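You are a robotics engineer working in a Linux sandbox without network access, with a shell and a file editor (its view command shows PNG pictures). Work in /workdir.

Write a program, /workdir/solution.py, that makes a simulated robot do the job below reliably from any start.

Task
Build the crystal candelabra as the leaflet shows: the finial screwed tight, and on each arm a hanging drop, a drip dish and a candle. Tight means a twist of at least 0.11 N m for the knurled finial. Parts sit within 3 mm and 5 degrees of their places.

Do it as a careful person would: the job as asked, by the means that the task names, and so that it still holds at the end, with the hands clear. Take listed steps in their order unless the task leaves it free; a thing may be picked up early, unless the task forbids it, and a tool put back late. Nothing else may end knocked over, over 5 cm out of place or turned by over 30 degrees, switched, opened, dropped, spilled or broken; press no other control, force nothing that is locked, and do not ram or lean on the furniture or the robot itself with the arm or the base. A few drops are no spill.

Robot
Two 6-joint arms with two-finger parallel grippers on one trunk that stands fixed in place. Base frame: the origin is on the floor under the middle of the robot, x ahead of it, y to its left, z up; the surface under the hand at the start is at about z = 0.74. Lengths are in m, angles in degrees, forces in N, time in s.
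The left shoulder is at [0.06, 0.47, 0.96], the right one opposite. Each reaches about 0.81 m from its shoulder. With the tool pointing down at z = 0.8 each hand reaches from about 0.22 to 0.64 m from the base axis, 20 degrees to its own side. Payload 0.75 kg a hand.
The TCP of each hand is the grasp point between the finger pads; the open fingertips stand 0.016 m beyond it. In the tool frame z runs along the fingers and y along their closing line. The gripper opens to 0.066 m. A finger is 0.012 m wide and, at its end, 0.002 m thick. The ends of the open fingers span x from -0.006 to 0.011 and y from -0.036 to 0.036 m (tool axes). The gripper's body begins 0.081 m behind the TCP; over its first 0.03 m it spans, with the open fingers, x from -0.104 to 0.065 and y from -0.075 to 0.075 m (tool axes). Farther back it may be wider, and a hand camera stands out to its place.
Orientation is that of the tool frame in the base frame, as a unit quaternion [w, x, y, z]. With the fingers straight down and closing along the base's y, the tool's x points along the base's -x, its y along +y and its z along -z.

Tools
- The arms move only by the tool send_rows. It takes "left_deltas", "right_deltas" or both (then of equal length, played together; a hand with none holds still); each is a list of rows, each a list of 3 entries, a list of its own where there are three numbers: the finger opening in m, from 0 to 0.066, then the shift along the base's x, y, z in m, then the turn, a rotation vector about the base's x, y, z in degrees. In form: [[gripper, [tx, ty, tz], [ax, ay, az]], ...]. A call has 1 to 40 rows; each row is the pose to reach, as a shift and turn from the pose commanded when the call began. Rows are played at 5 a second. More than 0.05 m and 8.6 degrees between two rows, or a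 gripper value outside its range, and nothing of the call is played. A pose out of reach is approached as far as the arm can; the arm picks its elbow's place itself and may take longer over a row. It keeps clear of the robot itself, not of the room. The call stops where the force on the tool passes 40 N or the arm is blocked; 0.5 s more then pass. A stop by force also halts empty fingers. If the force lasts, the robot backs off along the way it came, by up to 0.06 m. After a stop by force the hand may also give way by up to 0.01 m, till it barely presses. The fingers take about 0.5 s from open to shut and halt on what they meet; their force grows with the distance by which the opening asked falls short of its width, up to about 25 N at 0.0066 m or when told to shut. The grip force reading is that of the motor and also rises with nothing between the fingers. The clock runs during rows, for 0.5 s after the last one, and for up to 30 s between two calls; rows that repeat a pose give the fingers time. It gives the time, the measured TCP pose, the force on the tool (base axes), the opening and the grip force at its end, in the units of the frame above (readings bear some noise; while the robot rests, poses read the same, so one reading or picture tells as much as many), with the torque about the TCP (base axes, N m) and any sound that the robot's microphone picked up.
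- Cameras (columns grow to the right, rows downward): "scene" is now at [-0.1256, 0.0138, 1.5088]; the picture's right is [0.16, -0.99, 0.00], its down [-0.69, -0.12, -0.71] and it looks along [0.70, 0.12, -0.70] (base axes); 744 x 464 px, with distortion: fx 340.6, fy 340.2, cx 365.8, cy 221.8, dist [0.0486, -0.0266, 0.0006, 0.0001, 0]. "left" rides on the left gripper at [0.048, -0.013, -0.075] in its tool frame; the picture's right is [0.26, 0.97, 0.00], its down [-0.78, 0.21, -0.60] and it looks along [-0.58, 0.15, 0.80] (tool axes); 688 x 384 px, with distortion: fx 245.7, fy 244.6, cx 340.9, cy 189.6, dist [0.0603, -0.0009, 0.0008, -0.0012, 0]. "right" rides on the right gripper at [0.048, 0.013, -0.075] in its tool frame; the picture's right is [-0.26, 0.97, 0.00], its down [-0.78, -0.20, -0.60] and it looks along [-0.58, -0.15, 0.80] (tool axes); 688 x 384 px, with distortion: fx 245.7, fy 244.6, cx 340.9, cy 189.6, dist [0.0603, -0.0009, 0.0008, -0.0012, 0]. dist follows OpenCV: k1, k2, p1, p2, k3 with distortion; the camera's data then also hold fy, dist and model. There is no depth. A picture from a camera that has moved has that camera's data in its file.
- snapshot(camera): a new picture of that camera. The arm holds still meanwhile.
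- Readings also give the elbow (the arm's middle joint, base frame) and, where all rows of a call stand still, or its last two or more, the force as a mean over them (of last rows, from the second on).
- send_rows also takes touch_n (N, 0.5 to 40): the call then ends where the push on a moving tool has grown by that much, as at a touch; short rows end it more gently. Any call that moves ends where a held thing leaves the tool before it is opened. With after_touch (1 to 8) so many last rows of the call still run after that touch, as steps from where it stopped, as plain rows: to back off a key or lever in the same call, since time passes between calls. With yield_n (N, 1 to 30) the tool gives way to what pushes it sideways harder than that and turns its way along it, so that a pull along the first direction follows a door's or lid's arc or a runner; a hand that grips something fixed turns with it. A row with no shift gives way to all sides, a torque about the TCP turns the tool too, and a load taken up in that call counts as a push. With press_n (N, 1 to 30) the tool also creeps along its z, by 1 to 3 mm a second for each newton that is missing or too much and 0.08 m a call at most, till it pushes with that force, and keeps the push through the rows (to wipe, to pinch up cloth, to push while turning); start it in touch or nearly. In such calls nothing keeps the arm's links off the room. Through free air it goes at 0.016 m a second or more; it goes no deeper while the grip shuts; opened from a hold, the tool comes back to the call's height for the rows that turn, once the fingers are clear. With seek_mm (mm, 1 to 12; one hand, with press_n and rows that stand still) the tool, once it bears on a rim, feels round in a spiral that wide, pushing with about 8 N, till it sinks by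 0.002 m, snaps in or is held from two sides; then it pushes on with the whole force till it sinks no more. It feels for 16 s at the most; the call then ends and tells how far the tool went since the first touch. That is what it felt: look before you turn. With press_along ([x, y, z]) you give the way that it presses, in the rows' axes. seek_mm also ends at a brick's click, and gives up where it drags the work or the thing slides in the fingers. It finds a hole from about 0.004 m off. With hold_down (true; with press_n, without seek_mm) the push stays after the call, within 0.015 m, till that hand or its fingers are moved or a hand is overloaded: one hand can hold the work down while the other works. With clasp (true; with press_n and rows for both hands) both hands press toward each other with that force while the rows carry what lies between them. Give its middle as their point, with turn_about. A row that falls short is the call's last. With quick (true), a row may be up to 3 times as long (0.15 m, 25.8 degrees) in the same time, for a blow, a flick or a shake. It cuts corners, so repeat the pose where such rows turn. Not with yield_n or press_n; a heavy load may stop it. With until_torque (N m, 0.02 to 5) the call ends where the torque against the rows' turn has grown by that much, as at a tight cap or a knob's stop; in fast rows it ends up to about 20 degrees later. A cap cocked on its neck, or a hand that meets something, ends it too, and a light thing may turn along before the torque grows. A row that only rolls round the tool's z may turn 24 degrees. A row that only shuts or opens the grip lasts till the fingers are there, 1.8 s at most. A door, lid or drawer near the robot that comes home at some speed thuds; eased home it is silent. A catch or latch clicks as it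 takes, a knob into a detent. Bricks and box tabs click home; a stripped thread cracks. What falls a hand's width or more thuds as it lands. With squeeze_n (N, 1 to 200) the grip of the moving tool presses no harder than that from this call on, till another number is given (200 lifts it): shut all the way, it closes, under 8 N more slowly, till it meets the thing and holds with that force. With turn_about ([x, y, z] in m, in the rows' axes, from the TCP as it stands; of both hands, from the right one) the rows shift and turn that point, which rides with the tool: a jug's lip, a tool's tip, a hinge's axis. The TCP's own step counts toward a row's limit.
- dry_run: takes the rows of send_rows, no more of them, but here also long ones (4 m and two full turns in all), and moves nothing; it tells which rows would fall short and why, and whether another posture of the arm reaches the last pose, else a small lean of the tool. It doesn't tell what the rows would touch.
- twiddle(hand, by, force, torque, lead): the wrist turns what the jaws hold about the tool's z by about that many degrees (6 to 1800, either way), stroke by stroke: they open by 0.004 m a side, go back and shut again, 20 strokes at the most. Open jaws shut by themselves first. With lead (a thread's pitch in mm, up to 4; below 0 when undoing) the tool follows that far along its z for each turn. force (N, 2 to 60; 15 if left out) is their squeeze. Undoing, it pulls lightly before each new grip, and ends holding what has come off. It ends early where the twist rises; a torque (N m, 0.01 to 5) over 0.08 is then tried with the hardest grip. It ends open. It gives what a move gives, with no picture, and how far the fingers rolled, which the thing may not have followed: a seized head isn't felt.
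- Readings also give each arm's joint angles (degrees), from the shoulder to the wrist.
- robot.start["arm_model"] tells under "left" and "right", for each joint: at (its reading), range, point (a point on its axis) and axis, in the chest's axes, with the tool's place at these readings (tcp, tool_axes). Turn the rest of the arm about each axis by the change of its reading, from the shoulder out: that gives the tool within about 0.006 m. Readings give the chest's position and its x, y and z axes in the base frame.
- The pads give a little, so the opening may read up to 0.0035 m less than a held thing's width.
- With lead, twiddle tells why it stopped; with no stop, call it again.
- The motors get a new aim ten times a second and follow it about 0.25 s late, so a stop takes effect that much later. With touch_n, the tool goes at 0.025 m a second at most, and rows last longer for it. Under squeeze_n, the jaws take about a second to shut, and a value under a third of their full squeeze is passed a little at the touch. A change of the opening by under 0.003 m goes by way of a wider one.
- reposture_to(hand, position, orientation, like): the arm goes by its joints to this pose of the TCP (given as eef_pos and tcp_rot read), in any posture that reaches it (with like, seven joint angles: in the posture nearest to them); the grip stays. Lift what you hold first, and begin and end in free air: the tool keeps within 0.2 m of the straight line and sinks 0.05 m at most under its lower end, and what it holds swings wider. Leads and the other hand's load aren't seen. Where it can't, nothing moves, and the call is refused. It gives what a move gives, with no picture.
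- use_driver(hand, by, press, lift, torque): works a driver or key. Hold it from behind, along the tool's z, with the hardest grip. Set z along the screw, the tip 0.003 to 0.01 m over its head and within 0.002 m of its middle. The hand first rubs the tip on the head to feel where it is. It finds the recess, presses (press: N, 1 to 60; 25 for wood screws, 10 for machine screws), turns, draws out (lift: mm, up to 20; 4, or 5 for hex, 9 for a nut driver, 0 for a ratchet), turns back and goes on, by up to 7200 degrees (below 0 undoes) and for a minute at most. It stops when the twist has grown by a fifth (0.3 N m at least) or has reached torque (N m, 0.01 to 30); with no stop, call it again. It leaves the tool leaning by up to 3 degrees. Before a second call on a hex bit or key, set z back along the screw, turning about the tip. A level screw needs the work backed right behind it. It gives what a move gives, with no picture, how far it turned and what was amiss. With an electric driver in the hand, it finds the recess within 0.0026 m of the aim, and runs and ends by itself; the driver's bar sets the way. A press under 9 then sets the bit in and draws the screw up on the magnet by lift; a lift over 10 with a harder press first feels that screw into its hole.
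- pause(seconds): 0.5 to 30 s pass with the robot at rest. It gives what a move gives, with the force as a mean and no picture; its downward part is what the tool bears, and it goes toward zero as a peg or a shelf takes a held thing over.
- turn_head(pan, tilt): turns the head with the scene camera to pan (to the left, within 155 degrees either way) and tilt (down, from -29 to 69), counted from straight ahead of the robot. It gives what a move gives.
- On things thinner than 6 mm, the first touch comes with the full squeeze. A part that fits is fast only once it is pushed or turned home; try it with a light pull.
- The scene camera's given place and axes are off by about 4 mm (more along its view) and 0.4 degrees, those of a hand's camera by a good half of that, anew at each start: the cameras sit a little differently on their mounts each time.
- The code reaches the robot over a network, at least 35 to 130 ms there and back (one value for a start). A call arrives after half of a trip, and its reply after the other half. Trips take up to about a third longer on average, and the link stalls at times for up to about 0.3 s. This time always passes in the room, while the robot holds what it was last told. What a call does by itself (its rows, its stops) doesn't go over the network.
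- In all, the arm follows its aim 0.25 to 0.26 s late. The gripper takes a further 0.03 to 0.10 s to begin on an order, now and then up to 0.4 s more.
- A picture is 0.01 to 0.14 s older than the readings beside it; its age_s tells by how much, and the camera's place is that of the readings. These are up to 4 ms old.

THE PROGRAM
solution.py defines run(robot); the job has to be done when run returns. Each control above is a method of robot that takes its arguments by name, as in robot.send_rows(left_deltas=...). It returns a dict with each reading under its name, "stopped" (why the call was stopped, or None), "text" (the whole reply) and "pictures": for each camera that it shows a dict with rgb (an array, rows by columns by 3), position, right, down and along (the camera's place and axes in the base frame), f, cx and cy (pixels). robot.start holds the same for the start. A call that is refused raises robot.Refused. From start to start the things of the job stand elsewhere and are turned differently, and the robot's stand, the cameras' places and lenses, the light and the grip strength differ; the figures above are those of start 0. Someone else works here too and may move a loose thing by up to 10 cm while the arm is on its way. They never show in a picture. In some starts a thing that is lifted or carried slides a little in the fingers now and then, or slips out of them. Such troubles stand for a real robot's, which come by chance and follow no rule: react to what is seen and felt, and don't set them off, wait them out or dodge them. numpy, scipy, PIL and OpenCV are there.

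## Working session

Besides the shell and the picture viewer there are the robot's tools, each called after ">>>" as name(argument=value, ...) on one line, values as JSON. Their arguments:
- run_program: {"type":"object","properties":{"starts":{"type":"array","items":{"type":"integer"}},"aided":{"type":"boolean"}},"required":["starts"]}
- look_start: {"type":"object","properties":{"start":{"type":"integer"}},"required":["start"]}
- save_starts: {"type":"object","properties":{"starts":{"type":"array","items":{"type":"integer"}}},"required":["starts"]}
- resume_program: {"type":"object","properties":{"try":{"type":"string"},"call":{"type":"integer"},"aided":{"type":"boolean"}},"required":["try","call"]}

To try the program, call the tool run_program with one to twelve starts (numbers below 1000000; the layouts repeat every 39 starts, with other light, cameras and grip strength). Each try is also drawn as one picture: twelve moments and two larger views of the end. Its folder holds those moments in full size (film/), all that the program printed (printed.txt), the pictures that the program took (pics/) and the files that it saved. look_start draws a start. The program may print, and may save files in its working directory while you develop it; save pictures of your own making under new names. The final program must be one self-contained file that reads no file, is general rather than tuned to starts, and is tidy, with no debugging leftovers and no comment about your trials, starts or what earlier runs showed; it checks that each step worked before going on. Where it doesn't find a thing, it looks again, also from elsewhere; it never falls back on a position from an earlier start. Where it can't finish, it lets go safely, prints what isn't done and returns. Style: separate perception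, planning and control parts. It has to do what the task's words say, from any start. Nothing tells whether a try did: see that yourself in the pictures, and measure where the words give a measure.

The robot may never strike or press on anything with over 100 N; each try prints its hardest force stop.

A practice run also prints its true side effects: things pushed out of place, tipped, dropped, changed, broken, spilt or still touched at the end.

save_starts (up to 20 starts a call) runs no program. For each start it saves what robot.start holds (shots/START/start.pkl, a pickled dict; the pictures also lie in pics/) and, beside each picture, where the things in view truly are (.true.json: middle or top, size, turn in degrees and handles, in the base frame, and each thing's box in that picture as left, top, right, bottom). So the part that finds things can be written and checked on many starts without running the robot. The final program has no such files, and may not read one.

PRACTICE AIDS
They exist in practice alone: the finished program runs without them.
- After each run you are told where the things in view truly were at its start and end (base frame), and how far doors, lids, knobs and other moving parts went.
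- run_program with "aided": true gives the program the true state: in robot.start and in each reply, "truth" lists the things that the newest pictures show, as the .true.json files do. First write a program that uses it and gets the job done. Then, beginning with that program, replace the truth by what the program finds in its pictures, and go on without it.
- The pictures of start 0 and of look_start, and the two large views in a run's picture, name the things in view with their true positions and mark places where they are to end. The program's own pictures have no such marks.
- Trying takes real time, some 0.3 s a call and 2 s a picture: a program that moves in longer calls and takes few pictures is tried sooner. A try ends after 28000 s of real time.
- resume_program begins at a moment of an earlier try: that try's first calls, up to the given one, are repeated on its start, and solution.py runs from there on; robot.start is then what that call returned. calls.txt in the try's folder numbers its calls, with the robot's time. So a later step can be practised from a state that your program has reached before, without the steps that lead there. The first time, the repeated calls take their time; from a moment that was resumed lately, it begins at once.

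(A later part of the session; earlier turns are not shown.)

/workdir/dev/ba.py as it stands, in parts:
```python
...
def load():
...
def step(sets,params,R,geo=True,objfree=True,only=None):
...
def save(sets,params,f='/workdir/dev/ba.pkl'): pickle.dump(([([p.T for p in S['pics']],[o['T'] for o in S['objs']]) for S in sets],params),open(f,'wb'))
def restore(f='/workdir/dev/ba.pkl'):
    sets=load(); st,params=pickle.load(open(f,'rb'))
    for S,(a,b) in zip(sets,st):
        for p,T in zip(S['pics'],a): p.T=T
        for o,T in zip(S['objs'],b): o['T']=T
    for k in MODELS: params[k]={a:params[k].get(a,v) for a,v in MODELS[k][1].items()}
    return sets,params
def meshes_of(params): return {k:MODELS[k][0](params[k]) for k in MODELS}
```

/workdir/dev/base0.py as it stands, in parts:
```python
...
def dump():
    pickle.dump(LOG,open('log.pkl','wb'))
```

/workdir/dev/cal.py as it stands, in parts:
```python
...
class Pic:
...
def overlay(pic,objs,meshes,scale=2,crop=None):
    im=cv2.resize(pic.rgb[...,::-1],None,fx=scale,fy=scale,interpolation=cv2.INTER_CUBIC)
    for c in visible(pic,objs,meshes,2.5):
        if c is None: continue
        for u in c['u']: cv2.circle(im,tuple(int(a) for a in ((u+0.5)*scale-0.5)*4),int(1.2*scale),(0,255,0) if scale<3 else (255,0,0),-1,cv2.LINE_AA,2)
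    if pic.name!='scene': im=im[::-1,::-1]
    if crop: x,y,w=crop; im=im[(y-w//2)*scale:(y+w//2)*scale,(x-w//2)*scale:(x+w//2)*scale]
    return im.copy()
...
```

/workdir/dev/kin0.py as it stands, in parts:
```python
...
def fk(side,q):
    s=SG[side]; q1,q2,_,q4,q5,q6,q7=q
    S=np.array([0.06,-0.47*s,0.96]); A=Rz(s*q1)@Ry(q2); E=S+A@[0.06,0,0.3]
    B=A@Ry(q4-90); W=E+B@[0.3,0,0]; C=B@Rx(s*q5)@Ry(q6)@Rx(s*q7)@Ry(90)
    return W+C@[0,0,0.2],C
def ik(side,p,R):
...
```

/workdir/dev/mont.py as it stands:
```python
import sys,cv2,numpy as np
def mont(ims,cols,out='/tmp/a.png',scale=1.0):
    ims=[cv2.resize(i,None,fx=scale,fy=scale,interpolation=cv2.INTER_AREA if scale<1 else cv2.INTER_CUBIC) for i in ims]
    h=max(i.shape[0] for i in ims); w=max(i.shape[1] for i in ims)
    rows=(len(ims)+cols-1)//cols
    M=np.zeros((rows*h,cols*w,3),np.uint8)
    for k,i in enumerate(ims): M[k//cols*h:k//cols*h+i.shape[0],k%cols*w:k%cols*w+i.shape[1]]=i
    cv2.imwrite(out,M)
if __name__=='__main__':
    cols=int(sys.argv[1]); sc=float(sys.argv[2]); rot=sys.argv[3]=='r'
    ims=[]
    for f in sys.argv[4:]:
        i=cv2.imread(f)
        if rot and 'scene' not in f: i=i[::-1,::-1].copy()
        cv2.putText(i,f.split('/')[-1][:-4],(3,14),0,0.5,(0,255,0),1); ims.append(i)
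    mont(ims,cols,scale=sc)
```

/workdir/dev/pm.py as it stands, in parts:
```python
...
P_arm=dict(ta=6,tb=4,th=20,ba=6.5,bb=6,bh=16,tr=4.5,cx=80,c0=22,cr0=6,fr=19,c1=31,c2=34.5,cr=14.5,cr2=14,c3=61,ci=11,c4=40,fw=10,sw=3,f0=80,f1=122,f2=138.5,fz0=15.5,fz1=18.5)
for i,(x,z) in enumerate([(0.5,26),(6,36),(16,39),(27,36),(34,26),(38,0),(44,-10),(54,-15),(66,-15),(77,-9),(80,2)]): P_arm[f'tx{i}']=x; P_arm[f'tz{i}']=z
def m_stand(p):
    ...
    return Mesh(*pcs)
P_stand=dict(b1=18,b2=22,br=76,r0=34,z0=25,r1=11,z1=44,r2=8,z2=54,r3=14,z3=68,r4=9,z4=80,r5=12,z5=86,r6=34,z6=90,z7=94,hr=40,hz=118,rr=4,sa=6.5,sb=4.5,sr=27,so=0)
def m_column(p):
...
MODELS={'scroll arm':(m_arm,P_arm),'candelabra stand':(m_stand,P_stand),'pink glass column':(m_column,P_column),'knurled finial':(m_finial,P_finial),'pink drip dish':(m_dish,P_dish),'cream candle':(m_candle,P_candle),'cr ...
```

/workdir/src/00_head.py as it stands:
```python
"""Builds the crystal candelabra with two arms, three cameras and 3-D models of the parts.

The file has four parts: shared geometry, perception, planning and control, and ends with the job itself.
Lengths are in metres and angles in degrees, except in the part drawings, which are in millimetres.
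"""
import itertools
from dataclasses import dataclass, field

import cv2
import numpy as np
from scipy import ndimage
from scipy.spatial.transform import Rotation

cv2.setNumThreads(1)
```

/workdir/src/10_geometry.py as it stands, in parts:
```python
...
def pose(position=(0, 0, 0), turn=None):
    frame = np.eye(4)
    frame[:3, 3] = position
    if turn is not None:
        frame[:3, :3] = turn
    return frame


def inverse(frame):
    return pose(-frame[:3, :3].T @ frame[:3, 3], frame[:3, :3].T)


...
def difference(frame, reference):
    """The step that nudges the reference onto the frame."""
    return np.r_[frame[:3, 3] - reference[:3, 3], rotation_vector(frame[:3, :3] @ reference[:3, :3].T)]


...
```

View /tmp/a.png

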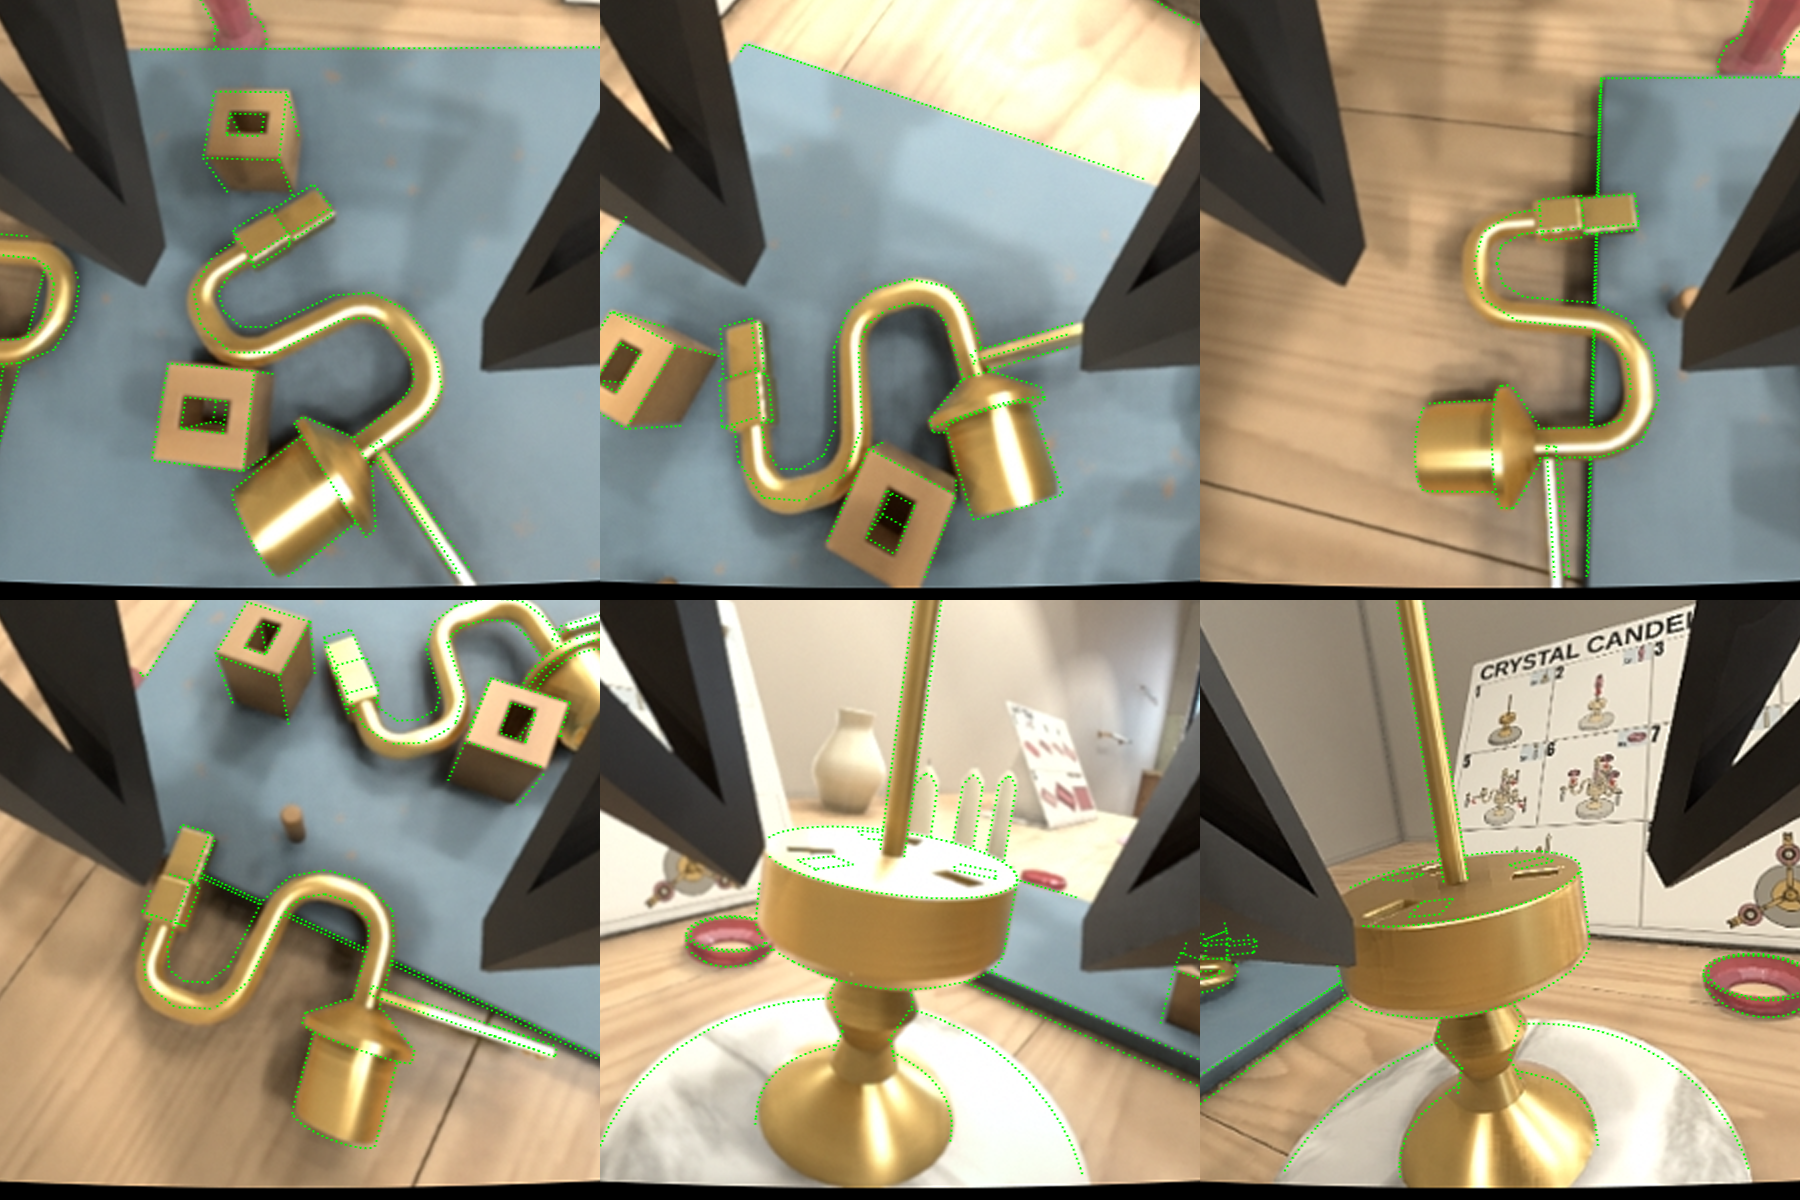

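```bash
cd /workdir && sed -i 's/\[(0.5,26),(6,36),(16,39),(27,36),(34,26),(38,0),(44,-10),(54,-15),(66,-15),(77,-9),(80,2)\]/[(0.5,28),(6,38),(18,41),(30,38),(37,28),(42,0),(47,-10),(56,-15),(67,-15),(77,-9),(80,2)]/; s/sr=27,so=0/sr=27,so=-30/' dev/pm.py; cat > /tmp/t.py <<'E'
import sys; sys.path.insert(0,'/workdir/dev')
from ba import *
from mont import mont
sets,params=restore(); params={k:dict(v[1]) for k,v in MODELS.items()}
for R in (6,5,5,4,4,3,3,3,2.5,2.5,2.5): print(round(step(sets,params,R),3),end=' ')
save(sets,params); meshes=meshes_of(params)
for k in params: print(k,{a:round(float(v),1) for a,v in params[k].items()})
for S in sets: print(S['s'],[round(float(p.q),1) for p in S['pics']])
S=sets[0]
mont([overlay(S['pics'][i],S['objs'],meshes,3,(344,284,200)) for i in (5,11,17,18,24,29)],3,scale=1)
E
time python3 /tmp/t.py
```

```text
0.713 0.818 0.834 0.854 0.853 0.864 0.861 0.86 0.863 0.862 0.86 scroll arm {'ta': 7.1, 'tb': 3.1, 'th': 18.8, 'ba': 6.7, 'bb': 5.8, 'bh': 18.9, 'tr': 4.8, 'cx': 80.2, 'c0': 23.6, 'cr0': 6.0, 'fr': 19.0, 'c1': 32.8, 'c2': 35.5, 'cr': 14.5, 'cr2': 13.5, 'c3': 61.4, 'ci': 11.2, 'c4': 39.3, 'fw': 9.9, 'sw': 2.7, 'f0': 81.1, 'f1': 121.7, 'f2': 138.2, 'fz0': 17.4, 'fz1': 20.3, 'tx0': 0.3, 'tz0': 34.2, 'tx1': 5.5, 'tz1': 42.1, 'tx2': 18.6, 'tz2': 44.1, 'tx3': 29.7, 'tz3': 41.0, 'tx4': 35.5, 'tz4': 33.2, 'tx5': 40.7, 'tz5': -1.9, 'tx6': 45.5, 'tz6': -8.8, 'tx7': 53.3, 'tz7': -12.5, 'tx8': 68.0, 'tz8': -12.4, 'tx9': 76.1, 'tz9': -7.5, 'tx10': 80.0, 'tz10': 0.1}
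candelabra stand {'b1': 22.7, 'b2': 26.2, 'br': 74.9, 'r0': 33.4, 'z0': 29.9, 'r1': 10.9, 'z1': 47.3, 'r2': 8.9, 'z2': 54.9, 'r3': 15.6, 'z3': 67.0, 'r4': 9.0, 'z4': 79.8, 'r5': 12.2, 'z5': 85.7, 'r6': 33.7, 'z6': 90.8, 'z7': 97.1, 'hr': 39.8, 'hz': 119.0, 'rr': 3.7, 'sa': 7.1, 'sb': 4.0, 'sr': 26.0, 'so': -29.8}
pink glass column {'ri': 4.6, 'r0': 12.8, 'r1': 13.8, 'z1': 5.1, 'r2': 9.0, 'z2': 14.8, 'r3': 9.2, 'z3': 31.5, 'r4': 16.5, 'z4': 57.6, 'r5': 16.5, 'z5': 71.1, 'r6': 9.4, 'z6': 92.0, 'r7': 11.9}
knurled finial {'r0': 13.2, 'z1': 15.8, 'r2': 7.8, 'z2': 19.8, 'r3': 13.5, 'z3': 28.0, 'r4': 11.0, 'z4': 38.0}
pink drip dish {'ri': 14.8, 'r0': 19.0, 'r1': 26.8, 'z1': 5.1, 'r2': 27.5, 'r3': 27.5, 'r4': 24.4, 'z4': 7.8, 'z5': 2.8}
cream candle {'r0': 11.1, 'r1': 9.2, 'z1': 112.9, 'r2': 3.0, 'z2': 121.9}
crystal drop {'h0': 65.1, 'r0': 2.1, 'hr': 7.4, 'h1': 66.9, 'h2': 78.0, 'r3': 5.6, 'nr': 1.4, 'n0': 48.0, 'g1': 9.0, 'gz1': 12.0, 'g2': 9.0, 'gz2': 36.0}
arm board {'x': -30.1, 'a': 13.9, 'b': 13.9, 'h': 48.7, 'ha': 7.5, 'hb': 4.5}
candle board {'da': 15.9, 'dh': 48.7, 'ca': 17.2, 'ch': 34.7}
11 [0.9, 0.8, 0.8, 0.8, 0.8, 0.8, 0.8, 0.8, 0.8, 0.9, 0.7, 0.7, 0.8, 0.6, 0.7, 0.9, 0.9, 0.8, 0.8, 0.9, 0.9, 0.9, 0.8, 0.9, 0.9, 0.9, 0.9, 0.9, 1.0, 0.9, 0.9]
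0 [0.9, 0.9, 0.9, 0.9, 0.9, 0.9, 0.9, 0.9, 0.9, 0.9, 0.7, 0.8, 0.8, 0.9, 0.9, 0.8, 0.8]
3 [0.9, 0.9, 0.9, 0.9, 0.9, 0.9, 0.9, 0.9, 0.9, 0.8, 0.8, 0.8, 0.9, 0.9, 0.9, 0.8]
31 [0.9, 0.9, 0.9, 0.9, 0.9, 0.6, 0.9, 0.8, 1.0, 0.8, 0.9, 0.9, 0.9, 0.9, 0.8]
24 [0.9, 0.8, 0.9, 0.9, 0.9, 0.9, 0.9, 0.9, 0.8, 0.8, 0.9, 0.9, 0.9, 0.9, 0.7]
28 [0.9, 0.9, 0.8, 0.8, 0.9, 0.9, 1.0, 0.7, 0.9, 0.8, 0.8, 0.9, 0.9, 1.0, 0.8]
12 [0.9, 0.9, 0.8, 0.9, 0.9, 0.8, 0.9, 0.9, 0.6, 0.8, 0.8, 0.9, 0.9, 0.9, 0.9, 0.8]
16 [0.9, 0.9, 0.9, 0.9, 0.9, 0.9, 0.9, 0.8, 1.0, 0.8, 0.8, 0.8, 1.0, 0.9, 0.9, 0.9]
real	0m41.116s
user	0m41.196s
sys	0m1.239s
```

View /tmp/a.png

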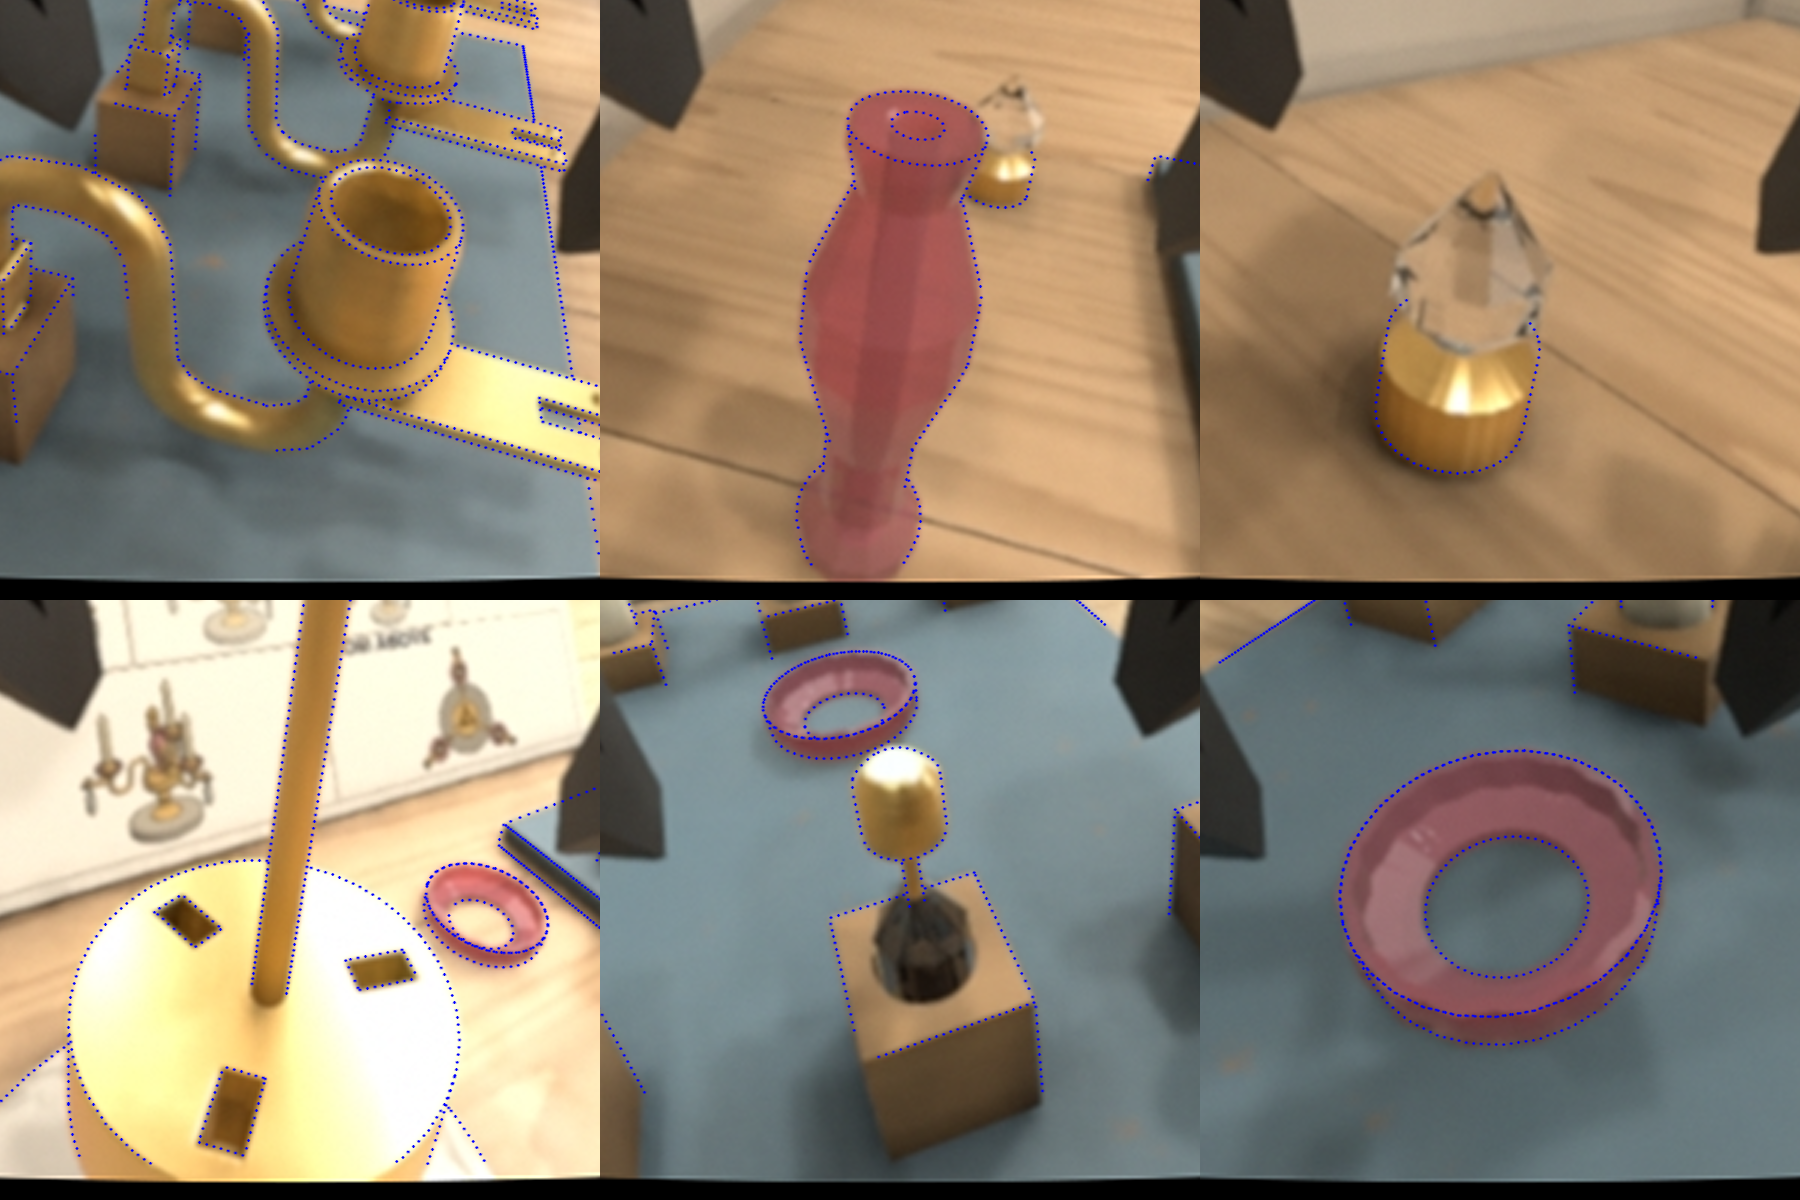

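```bash
cd /workdir
cat > /tmp/t.py <<'E'
import sys; sys.path.insert(0,'/workdir/dev')
from ba import *
exec(open('/workdir/dev/kin0.py').read())
np.set_printoptions(suppress=True,linewidth=200,precision=1)
sets,params=restore()
D=[]
for S in sets:
    for p in S['pics']:
        if p.name=='scene':
            d=difference(p.T,p.T0); print(S['s'],'scene',d[:3]*1e3,np.degrees(d[3:])); continue
        r=p.reply; q=r[p.name+'_tcp_rot']; Tt=pose(r[p.name+'_eef_pos'],Rotation.from_quat(np.roll(q,-1)).as_matrix())
        Ttrue=p.T@inverse(p.T0)@Tt; d=difference(Ttrue,Tt); R=Tt[:3,:3]
        D.append((S['s'],p.name,np.array(r[p.name+'_joint angles']),Tt,Ttrue))
        if S['s'] in (11,): print(S['s'],p.name[0],np.array(r[p.name+'_joint angles'])[[0,1,3,4,5,6]].astype(int),'base',d[:3]*1e3,np.degrees(d[3:]),'tool',R.T@d[:3]*1e3,np.degrees(R.T@d[3:]))
pickle.dump(D,open('/workdir/dev/kerr.pkl','wb'))
for s in (0,3,31,24,28,12,16):
  for side in ('left','right'):
    E=np.array([np.r_[a[3][:3,:3].T@difference(a[4],a[3])[:3]*1e3,np.degrees(a[3][:3,:3].T@difference(a[4],a[3])[3:])] for a in D if a[0]==s and a[1]==side]); print(s,side,len(E),np.median(E,0),E.std(0))
E
python3 /tmp/t.py
```

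```text
11 scene [-2.1  2.4 -2.9] [0.4 0.4 0.2]Traceback (most recent call last):
  File "/tmp/t.py", line 11, in <module>
    r=p.reply; q=r[p.name+'_tcp_rot']; Tt=pose(r[p.name+'_eef_pos'],Rotation.from_quat(np.roll(q,-1)).as_matrix())
                 ~^^^^^^^^^^^^^^^^^^^
KeyError: 'left_tcp_rot'
```

```bash
cd /workdir && python3 - <<'E'
s=open('/tmp/t.py').read()
s=s.replace("r=p.reply; q=r[p.name+'_tcp_rot']; Tt=pose(r[p.name+'_eef_pos'],Rotation.from_quat(np.roll(q,-1)).as_matrix())",
"""st=pickle.load(open(f"/workdir/shots/{S['s']}/start.pkl",'rb')); T0=pose(st[p.name+'_eef_pos'],Rotation.from_quat(np.roll(st[p.name+'_tcp_rot'],-1)).as_matrix())
        M=inverse(T0)@Pic(st['pictures'][p.name],'scene',None).T0; Tt=p.T0@inverse(M); qq=ik(p.name,Tt[:3,3],Tt[:3,:3])
        if qq is None: continue
        r={p.name+'_joint angles':qq}""")
s=s.replace("sets,params=restore()","sets,params=restore(); print(sets[0]['pics'][1].reply.keys())")
open('/tmp/t.py','w').write(s)
E
python3 /tmp/t.py
```

```text
dict_keys(['stopped', 'text', 'taken', 'truth'])
11 scene [-2.1  2.4 -2.9] [0.4 0.4 0.2]
11 l [ 39   2 122   0  54  39] base [-1.8 -2.   1.1] [-0.  -0.7 -1.5] tool [ 1.8 -2.  -1.1] [ 0.  -0.7  1.5]
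11 l [ 33  -1 128   0  51  33] base [-1.4 -1.6  0.7] [ 0.1 -0.7 -1.5] tool [ 1.4 -1.6 -0.7] [-0.1 -0.7  1.5]
11 l [ 44   7 117   0  54  44] base [-2.  -2.7  1.2] [-0.1 -0.6 -1.4] tool [ 2.  -2.7 -1.2] [ 0.1 -0.6  1.4]
11 l [ 31  15 106  11  74  27] base [-1.5 -0.7  0.1] [-0.1 -0.7 -1.4] tool [ 1.4 -0.7  0.5] [-0.4 -0.7  1.3]
11 l [ 56  -7 139 -34  37  82] base [-3.7 -4.7  2. ] [-0.1 -0.2 -1.6] tool [ 2.5 -4.8 -3.3] [ 0.8 -0.2  1.4]
11 l [ 38   2 120   1  57 -51] base [ 0.1 -2.7  0.9] [-0.2 -1.1 -1.5] tool [-2.7  0.1 -0.8] [-1.1 -0.1  1.5]
11 l [ 54  22  96 -12  82 -31] base [-0.3 -4.2  0.7] [-0.5 -0.5 -1.6] tool [-3.5 -0.3 -2.4] [-1.1 -0.5  1.2]
11 l [ 40   3 120  -1  56 131] base [-2.4 -4.2  1.4] [-0.4 -0.4 -1.4] tool [ 4.2  2.3 -1.5] [0.5 0.4 1.4]
11 l [ 38  -4 131   3  43  -8] base [-0.8 -2.4  1.2] [ 0.1 -1.1 -1.4] tool [-1.3 -2.2 -0.9] [-0.6 -0.6  1.5]
11 l [ -6   3 117   1  58  -6] base [-1.2  1.2  0.6] [ 1.3 -0.6 -1.3] tool [ 1.2  1.1 -0.6] [-1.3 -0.6  1.3]
11 l [-10  -8 148  31  12 -39] base [-1.2  1.3  0.6] [ 1.6 -0.3 -1.3] tool [ 0.7  1.3 -1.2] [-0.7 -0.3  1.9]
11 l [ -13   -9  160  144   18 -156] base [-4.3 -0.  -2. ] [ 1.4  0.7 -1.2] tool [ 4.5 -0.1 -1.7] [-0.2  0.7  1.8]
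11 l [ -27    0  136   46   41 -102] base [-2.8  2.8 -1.2] [ 1.8 -0.4 -0.9] tool [ 4.   0.3 -1. ] [-1.   0.9  1.6]
11 l [-5 22 97 -1 84 -4] base [-1.4  1.3  0.5] [ 1.1 -0.5 -1.5] tool [1.5 1.3 0.1] [-1.6 -0.5  0.9]
11 l [-2 32 85  1 61 -2] base [ 0.   0.5 -0.1] [ 0.9  0.1 -1.5] tool [-0.   0.5  0.1] [-0.9  0.1  1.5]
11 l [ -2  19 118  11  11 -13] base [-2.7 -1.2  2. ] [ 1.3 -0.5 -1.2] tool [ 1.3 -1.3 -3. ] [-0.5 -0.4  1.7]
11 l [  9  23 121 -85  24 117] base [ 1.2 -2.2 -5.9] [-0.6  0.7 -0.4] tool [ 3.8 -2.4  4.5] [0.4 0.9 0.2]
11 l [44 26 79  1 43 -1] base [-2.8 -2.6  2.5] [ 0.2 -1.4 -0.9] tool [-1.2 -3.8 -2.1] [-0.5 -0.8  1.4]
11 l [ 44  19 105  18   4 -18] base [-3.3 -3.7  2.7] [ 0.3 -1.4 -0.8] tool [-2.3 -5.  -1.4] [-0.2 -0.7  1.5]
11 l [ 56  28  81 -39  46  68] base [-4.  -4.6  3. ] [ 0.1 -0.5 -1.3] tool [ 0.4 -5.3 -4.2] [ 0.7 -0.5  1.1]
11 l [44 18 88  2 28 -2] base [-2.8 -2.9  1.6] [ 0.2 -1.5 -0.8] tool [-1.1 -4.  -1. ] [-0.3 -1.   1.5]
11 l [44 27 65  1 63 -1] base [-2.1 -1.8  2. ] [ 0.1 -1.4 -0.9] tool [-0.6 -2.8 -1.9] [-0.6 -0.9  1.3]
11 r [ 31   2 125   0  50  31] base [-0.7 -1.   3.2] [ 0.6  0.1 -2. ] tool [ 0.7 -1.  -3.2] [-0.5  0.1  2. ]
11 r [ 45  -5 143 -38  28  77] base [-1.9 -3.7  1.6] [ 0.6  0.3 -2. ] tool [ 1.  -3.7 -2.3] [0.3 0.3 2. ]
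11 r [ 26  -9 141  14  28 -30] base [ 0.2 -2.7  3.6] [ 1.   0.2 -2. ] tool [ 0.4 -2.  -4. ] [-0.  -0.6  2.2]
11 r [ 24  19 106  10  76  20] base [ 0.5 -0.1  3.9] [ 0.4  0.1 -1.9] tool [ 1.2 -0.1 -3.8] [-1.1  0.1  1.6]
11 r [ 21  26 101   0  51  21] base [-0.1 -2.1  3.1] [ 0.7 -0.  -1.9] tool [ 0.1 -2.  -3.1] [-0.7 -0.1  1.9]
11 r [18 40 78  6 78 16] base [ 0.9 -1.1  4. ] [ 0.7 -0.1 -1.6] tool [ 0.5 -1.1 -4.1] [-1.2 -0.1  1.3]
11 r [ 15  19 118  26  28 -55] base [ 1.  -3.7  3.8] [ 1.  -0.  -2.1] tool [ 0.8 -3.1 -4.3] [ 0.2 -0.8  2.2]
11 r [ 25  12 110 -23  31  43] base [-1.6 -3.6  2.1] [ 1.2 -0.  -1.7] tool [ 0.3 -3.6 -2.6] [-0.2 -0.   2.1]
0 scene [ 0.3  2.8 -3.3] [-0.6 -0.3 -0.3]
3 scene [-6.8 -1.7  5.5] [-0.3  0.3 -0. ]
31 scene [ 2.5 -3.3 -4. ] [-0.3  0.  -0.1]
24 scene [ 1.1 -0.6 -1.6] [0.1 0.1 0. ]
28 scene [-0.9 -4.7 -2.9] [-0.1  0.4 -0.1]
12 scene [-2.6 -1.4  2.3] [-0.   0.2  0.1]
16 scene [-0.8 -2.1 -1. ] [-0.1 -0.1  0.1]
0 left 14 [-2.3  4.4  5.1 -1.9  0.5  4. ] [3.1 3.7 1.9 1.4 1.7 1. ]
0 right 2 [-6.9 -5.1 -2.4  0.8 -1.  -2.4] [1.4 1.2 0.2 0.4 0.5 0. ]
3 left 10 [ 0.5  1.1  1.6  1.5 -0.2 -2.5] [0.7 1.4 1.  0.5 0.8 0.3]
3 right 5 [-2.5  0.  -0.4  3.4  0.1 -4.6] [1.  2.4 1.3 0.8 0.1 1.1]
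31 left 10 [-0.7 -0.8  2.1  0.7 -1.   0.9] [1.7 1.1 0.8 0.6 0.7 0.4]
31 right 4 [-3.3  2.9  1.8  0.8 -0.1  1.6] [0.5 0.7 0.4 0.2 0.1 0.2]
24 left 9 [ 3.8  4.  -0.9  1.3  3.5 -1.5] [2.4 4.6 2.5 1.9 0.5 0.3]
24 right 5 [-4.  -0.   1.   0.1 -0.4 -1.6] [0.4 0.3 0.3 0.2 0.1 0. ]
28 left 10 [-2.9  0.6 -0.4 -2.9 -0.3  2.3] [1.7 2.4 1.2 0.7 1.3 0.9]
28 right 4 [ 1.4  0.8 -1.  -0.   0.2  2.1] [0.4 0.3 0.5 0.2 0.  0.1]
12 left 10 [-0.8  3.8 -1.9 -2.5  1.1  2.3] [2.3 1.9 1.7 0.6 1.3 0.7]
12 right 5 [-2.1 -1.3  1.8 -1.2  1.1 -2. ] [0.7 0.8 0.9 0.1 0.1 0.2]
16 left 10 [ 2.2 -1.9 -0.1  3.6  0.2 -1.7] [0.9 3.8 2.3 0.9 1.9 0.7]
16 right 5 [-3.6  0.9 -2.3 -0.  -1.4 -1.2] [2.3 1.3 1.1 0.2 0.2 0.1]
```

```bash
cd /workdir && cat > /tmp/t2.py <<'E'
import sys; sys.path.insert(0,'/workdir/dev')
from pm import *
import pickle
exec(open('/workdir/dev/kin0.py').read())
np.set_printoptions(suppress=True,linewidth=200,precision=2)
D=pickle.load(open('/workdir/dev/kerr.pkl','rb'))
J6=[0,1,3,4,5,6]
def jac(side,q):
    p,R=fk(side,q); J=[]
    for j in J6:
        qq=q.copy(); qq[j]+=0.01; J.append(difference(pose(*fk(side,qq)),pose(p,R))/0.01)
    return np.array(J).T,p,R
def design(a,terms):
    J,p,R=jac(a[1],a[2]); cols=[];sd=[]
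    if 'j' in terms: cols.append(J); sd+=[2]*6
    if 't' in terms: cols.append(np.r_[R,0*R]*1e-3); sd+=[5]*3
    if 'r' in terms: cols.append(np.r_[0*R,R]*np.radians(1)); sd+=[2]*3
    if 'b' in terms: cols.append(np.r_[np.eye(3),0*R]*1e-3); sd+=[5]*3
    if 'B' in terms: cols.append(np.r_[0*R,np.eye(3)]*np.radians(1)); sd+=[2]*3
    if 'g' in terms:
        pw=p-0.12*R[:,2]; g=np.array([ (J[:3,j]+np.cross(J[3:,j],pw-p))[2] for j in range(6)])*57.3; cols.append((J*g)[:,1:5]); sd+=[3]*4
    if 's' in terms: cols.append(J*(a[2][J6]-[30,10,100,0,60,0])/57); sd+=[1]*6
    return np.hstack(cols),np.array(sd)
W=np.r_[[1e3/0.7]*3,[57.3/0.2]*3]
for terms in ['tr','j','jt','jtr','jb','jtb','jtrb','jtrbg','jtrbs','trbB','jtrbBgs']:
    res=[];xs=[]
    for key in [(11,'left'),(11,'right'),(0,'left'),(3,'left'),(24,'left'),(28,'left'),(12,'left'),(16,'left'),(31,'left')]:
        d=[a for a in D if a[:2]==key]; A=np.array([design(a,terms)[0]*W[:,None] for a in d]); sd=design(d[0],terms)[1]; y=np.array([difference(a[4],a[3])*W for a in d])
        def fit(m):
            w=m*1.0
            for it in range(8):
                x=np.linalg.solve(np.einsum('nij,nik,n->jk',A,A,w)+np.diag(1/sd**2),np.einsum('nij,ni,n->j',A,y,w)); r=y-A@x; w=m/(1+(r**2).mean(1)/2)**2
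            return x,r
        for k in range(len(d)): m=np.ones(len(d)); m[k]=0; res.append(fit(m)[1][k]/W)
        xs.append(fit(np.ones(len(d)))[0])
    res=np.abs(res); print(terms,'LOO median mm',np.median(res[:,:3],0)*1e3,'deg',np.degrees(np.median(res[:,3:],0)),'p80',np.percentile(np.linalg.norm(res[:,:3],axis=1),80)*1e3)
    if terms in('jtb','jtrb'): print(np.array(xs))
E
python3 /tmp/t2.py
```

```text
tr LOO median mm [1.11 1.67 0.98] deg [0.64 0.71 0.45] p80 4.838215024415305
j LOO median mm [0.94 1.14 0.64] deg [0.15 0.13 0.1 ] p80 3.744594216674956
jt LOO median mm [0.76 1.03 0.53] deg [0.15 0.15 0.09] p80 3.4991358935094463
jtr LOO median mm [0.65 1.07 0.52] deg [0.17 0.11 0.08] p80 3.52746419840648
jb LOO median mm [0.72 0.68 0.43] deg [0.13 0.11 0.09] p80 2.3297124402587395
jtb LOO median mm [0.23 0.35 0.34] deg [0.12 0.11 0.07] p80 1.5479871067135038
[[ 0.23  0.17 -0.28 -0.67 -0.65 -0.82  0.52  1.24 -0.35 -4.53 -1.39  0.44]
 [-0.56 -0.25  0.03  0.93 -0.04  0.8   0.82 -0.52 -2.14 -0.53 -0.18 -0.31]
 [ 1.13  0.06  0.37 -3.88  0.35 -0.67 -1.45  2.05  3.72  4.46 -1.58  0.96]
 [-0.52 -0.09 -0.24  1.74  0.33  1.66 -0.74  1.82  2.97 -1.03  1.5  -0.35]
 [-0.55 -0.07 -0.32  1.36  4.05  0.78  1.61  1.62  0.67  9.91  0.27 -1.67]
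 [ 0.91  0.07 -0.2  -3.36 -0.01 -1.1  -1.16 -0.55  0.02 -0.51 -3.36 -0.76]
 [ 0.87  0.09 -0.08 -3.13  1.41 -0.93  0.29  1.36 -1.77  5.07 -3.24  0.5 ]
 [-1.3  -0.52 -0.14  4.25  1.07 -0.52  1.97 -0.22  3.    4.08  2.47 -1.99]
 [-0.38 -0.1   0.16  0.93 -1.4  -1.61  1.08  0.19  1.76 -2.6   0.1  -0.1 ]]
jtrb LOO median mm [0.28 0.32 0.25] deg [0.12 0.09 0.06] p80 1.4287834066534308
[[ 0.26  0.01 -0.29 -0.6  -0.68 -0.42  0.78  1.27 -0.25 -0.23  0.29  0.42 -4.39 -1.   -0.56]
 [-0.55 -0.13  0.31  1.21 -0.19  0.31  0.3  -0.6  -2.15  0.2  -0.37  0.31  0.72 -0.21  1.62]
 [ 1.13  0.12  0.35 -3.75  0.36 -0.37 -1.42  2.05  3.72 -0.19 -0.06  0.37  4.63 -1.29  1.25]
 [-0.51 -0.08 -0.24  1.7   0.35  0.84 -0.75  1.79  2.87  0.05 -0.03 -0.84 -0.98  1.48 -0.4 ]
 [-0.53 -0.03 -0.35  1.37  4.11  0.4   1.56  1.69  0.83 -0.02 -0.08 -0.4  10.02  0.39 -1.38]
 [ 0.92  0.14 -0.21 -3.28  0.05 -0.55 -1.24 -0.5  -0.01 -0.07 -0.14  0.55 -0.29 -3.18 -0.4 ]
 [ 0.85  0.1  -0.09 -3.07  1.39 -0.48  0.3   1.4  -1.68 -0.07  0.    0.48  5.06 -3.16  0.66]
 [-1.26 -0.41 -0.18  4.37  1.13 -0.25  1.85 -0.04  3.36 -0.11 -0.19  0.25  4.19  2.98 -0.98]
 [-0.37 -0.02  0.12  0.99 -1.32 -0.81  1.02  0.24  1.8  -0.06 -0.17  0.81 -2.48  0.29  0.26]]
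jtrbg LOO median mm [0.29 0.32 0.29] deg [0.11 0.08 0.06] p80 1.4365840662701366
jtrbs LOO median mm [0.3  0.34 0.31] deg [0.12 0.08 0.06] p80 1.5614131441397563
trbB LOO median mm [0.92 1.39 0.94] deg [0.39 0.33 0.28] p80 4.102477331440601
jtrbBgs LOO median mm [0.33 0.33 0.32] deg [0.07 0.08 0.07] p80 1.5506950111886788
```

```bash
cd /workdir
python3 - <<'E'
import sys; sys.path.insert(0,'/workdir/dev')
from cal import *
from mont import mont
C=pickle.load(open('runs/006_start0/calls.pkl','rb'))
ims=[]
for i in (83,91):
    p=Pic(C[i][2]['pictures']['right'],'right',None); print(C[i-1][2]['right_opening'])
    im=(255*(p.rgb[...,::-1]/255.)**0.5).astype('u1'); im=cv2.resize(im,None,fx=2.5,fy=2.5,interpolation=cv2.INTER_CUBIC)[250:]
    for x in range(0,688,50): cv2.line(im,(int((x+.5)*2.5),0),(int((x+.5)*2.5),12),(0,0,255),1); cv2.putText(im,str(x),(int(x*2.5),26),0,0.5,(0,0,255),1)
    for y in range(100,384,50): cv2.line(im,(0,int((y+.5)*2.5)-250),(40,int((y+.5)*2.5)-250),(0,0,255),1); cv2.putText(im,str(y),(42,int(y*2.5)-245),0,0.5,(0,0,255),1)
    ims.append(im)
mont(ims,1)
E
```

```text
0.0661
0.0279
```

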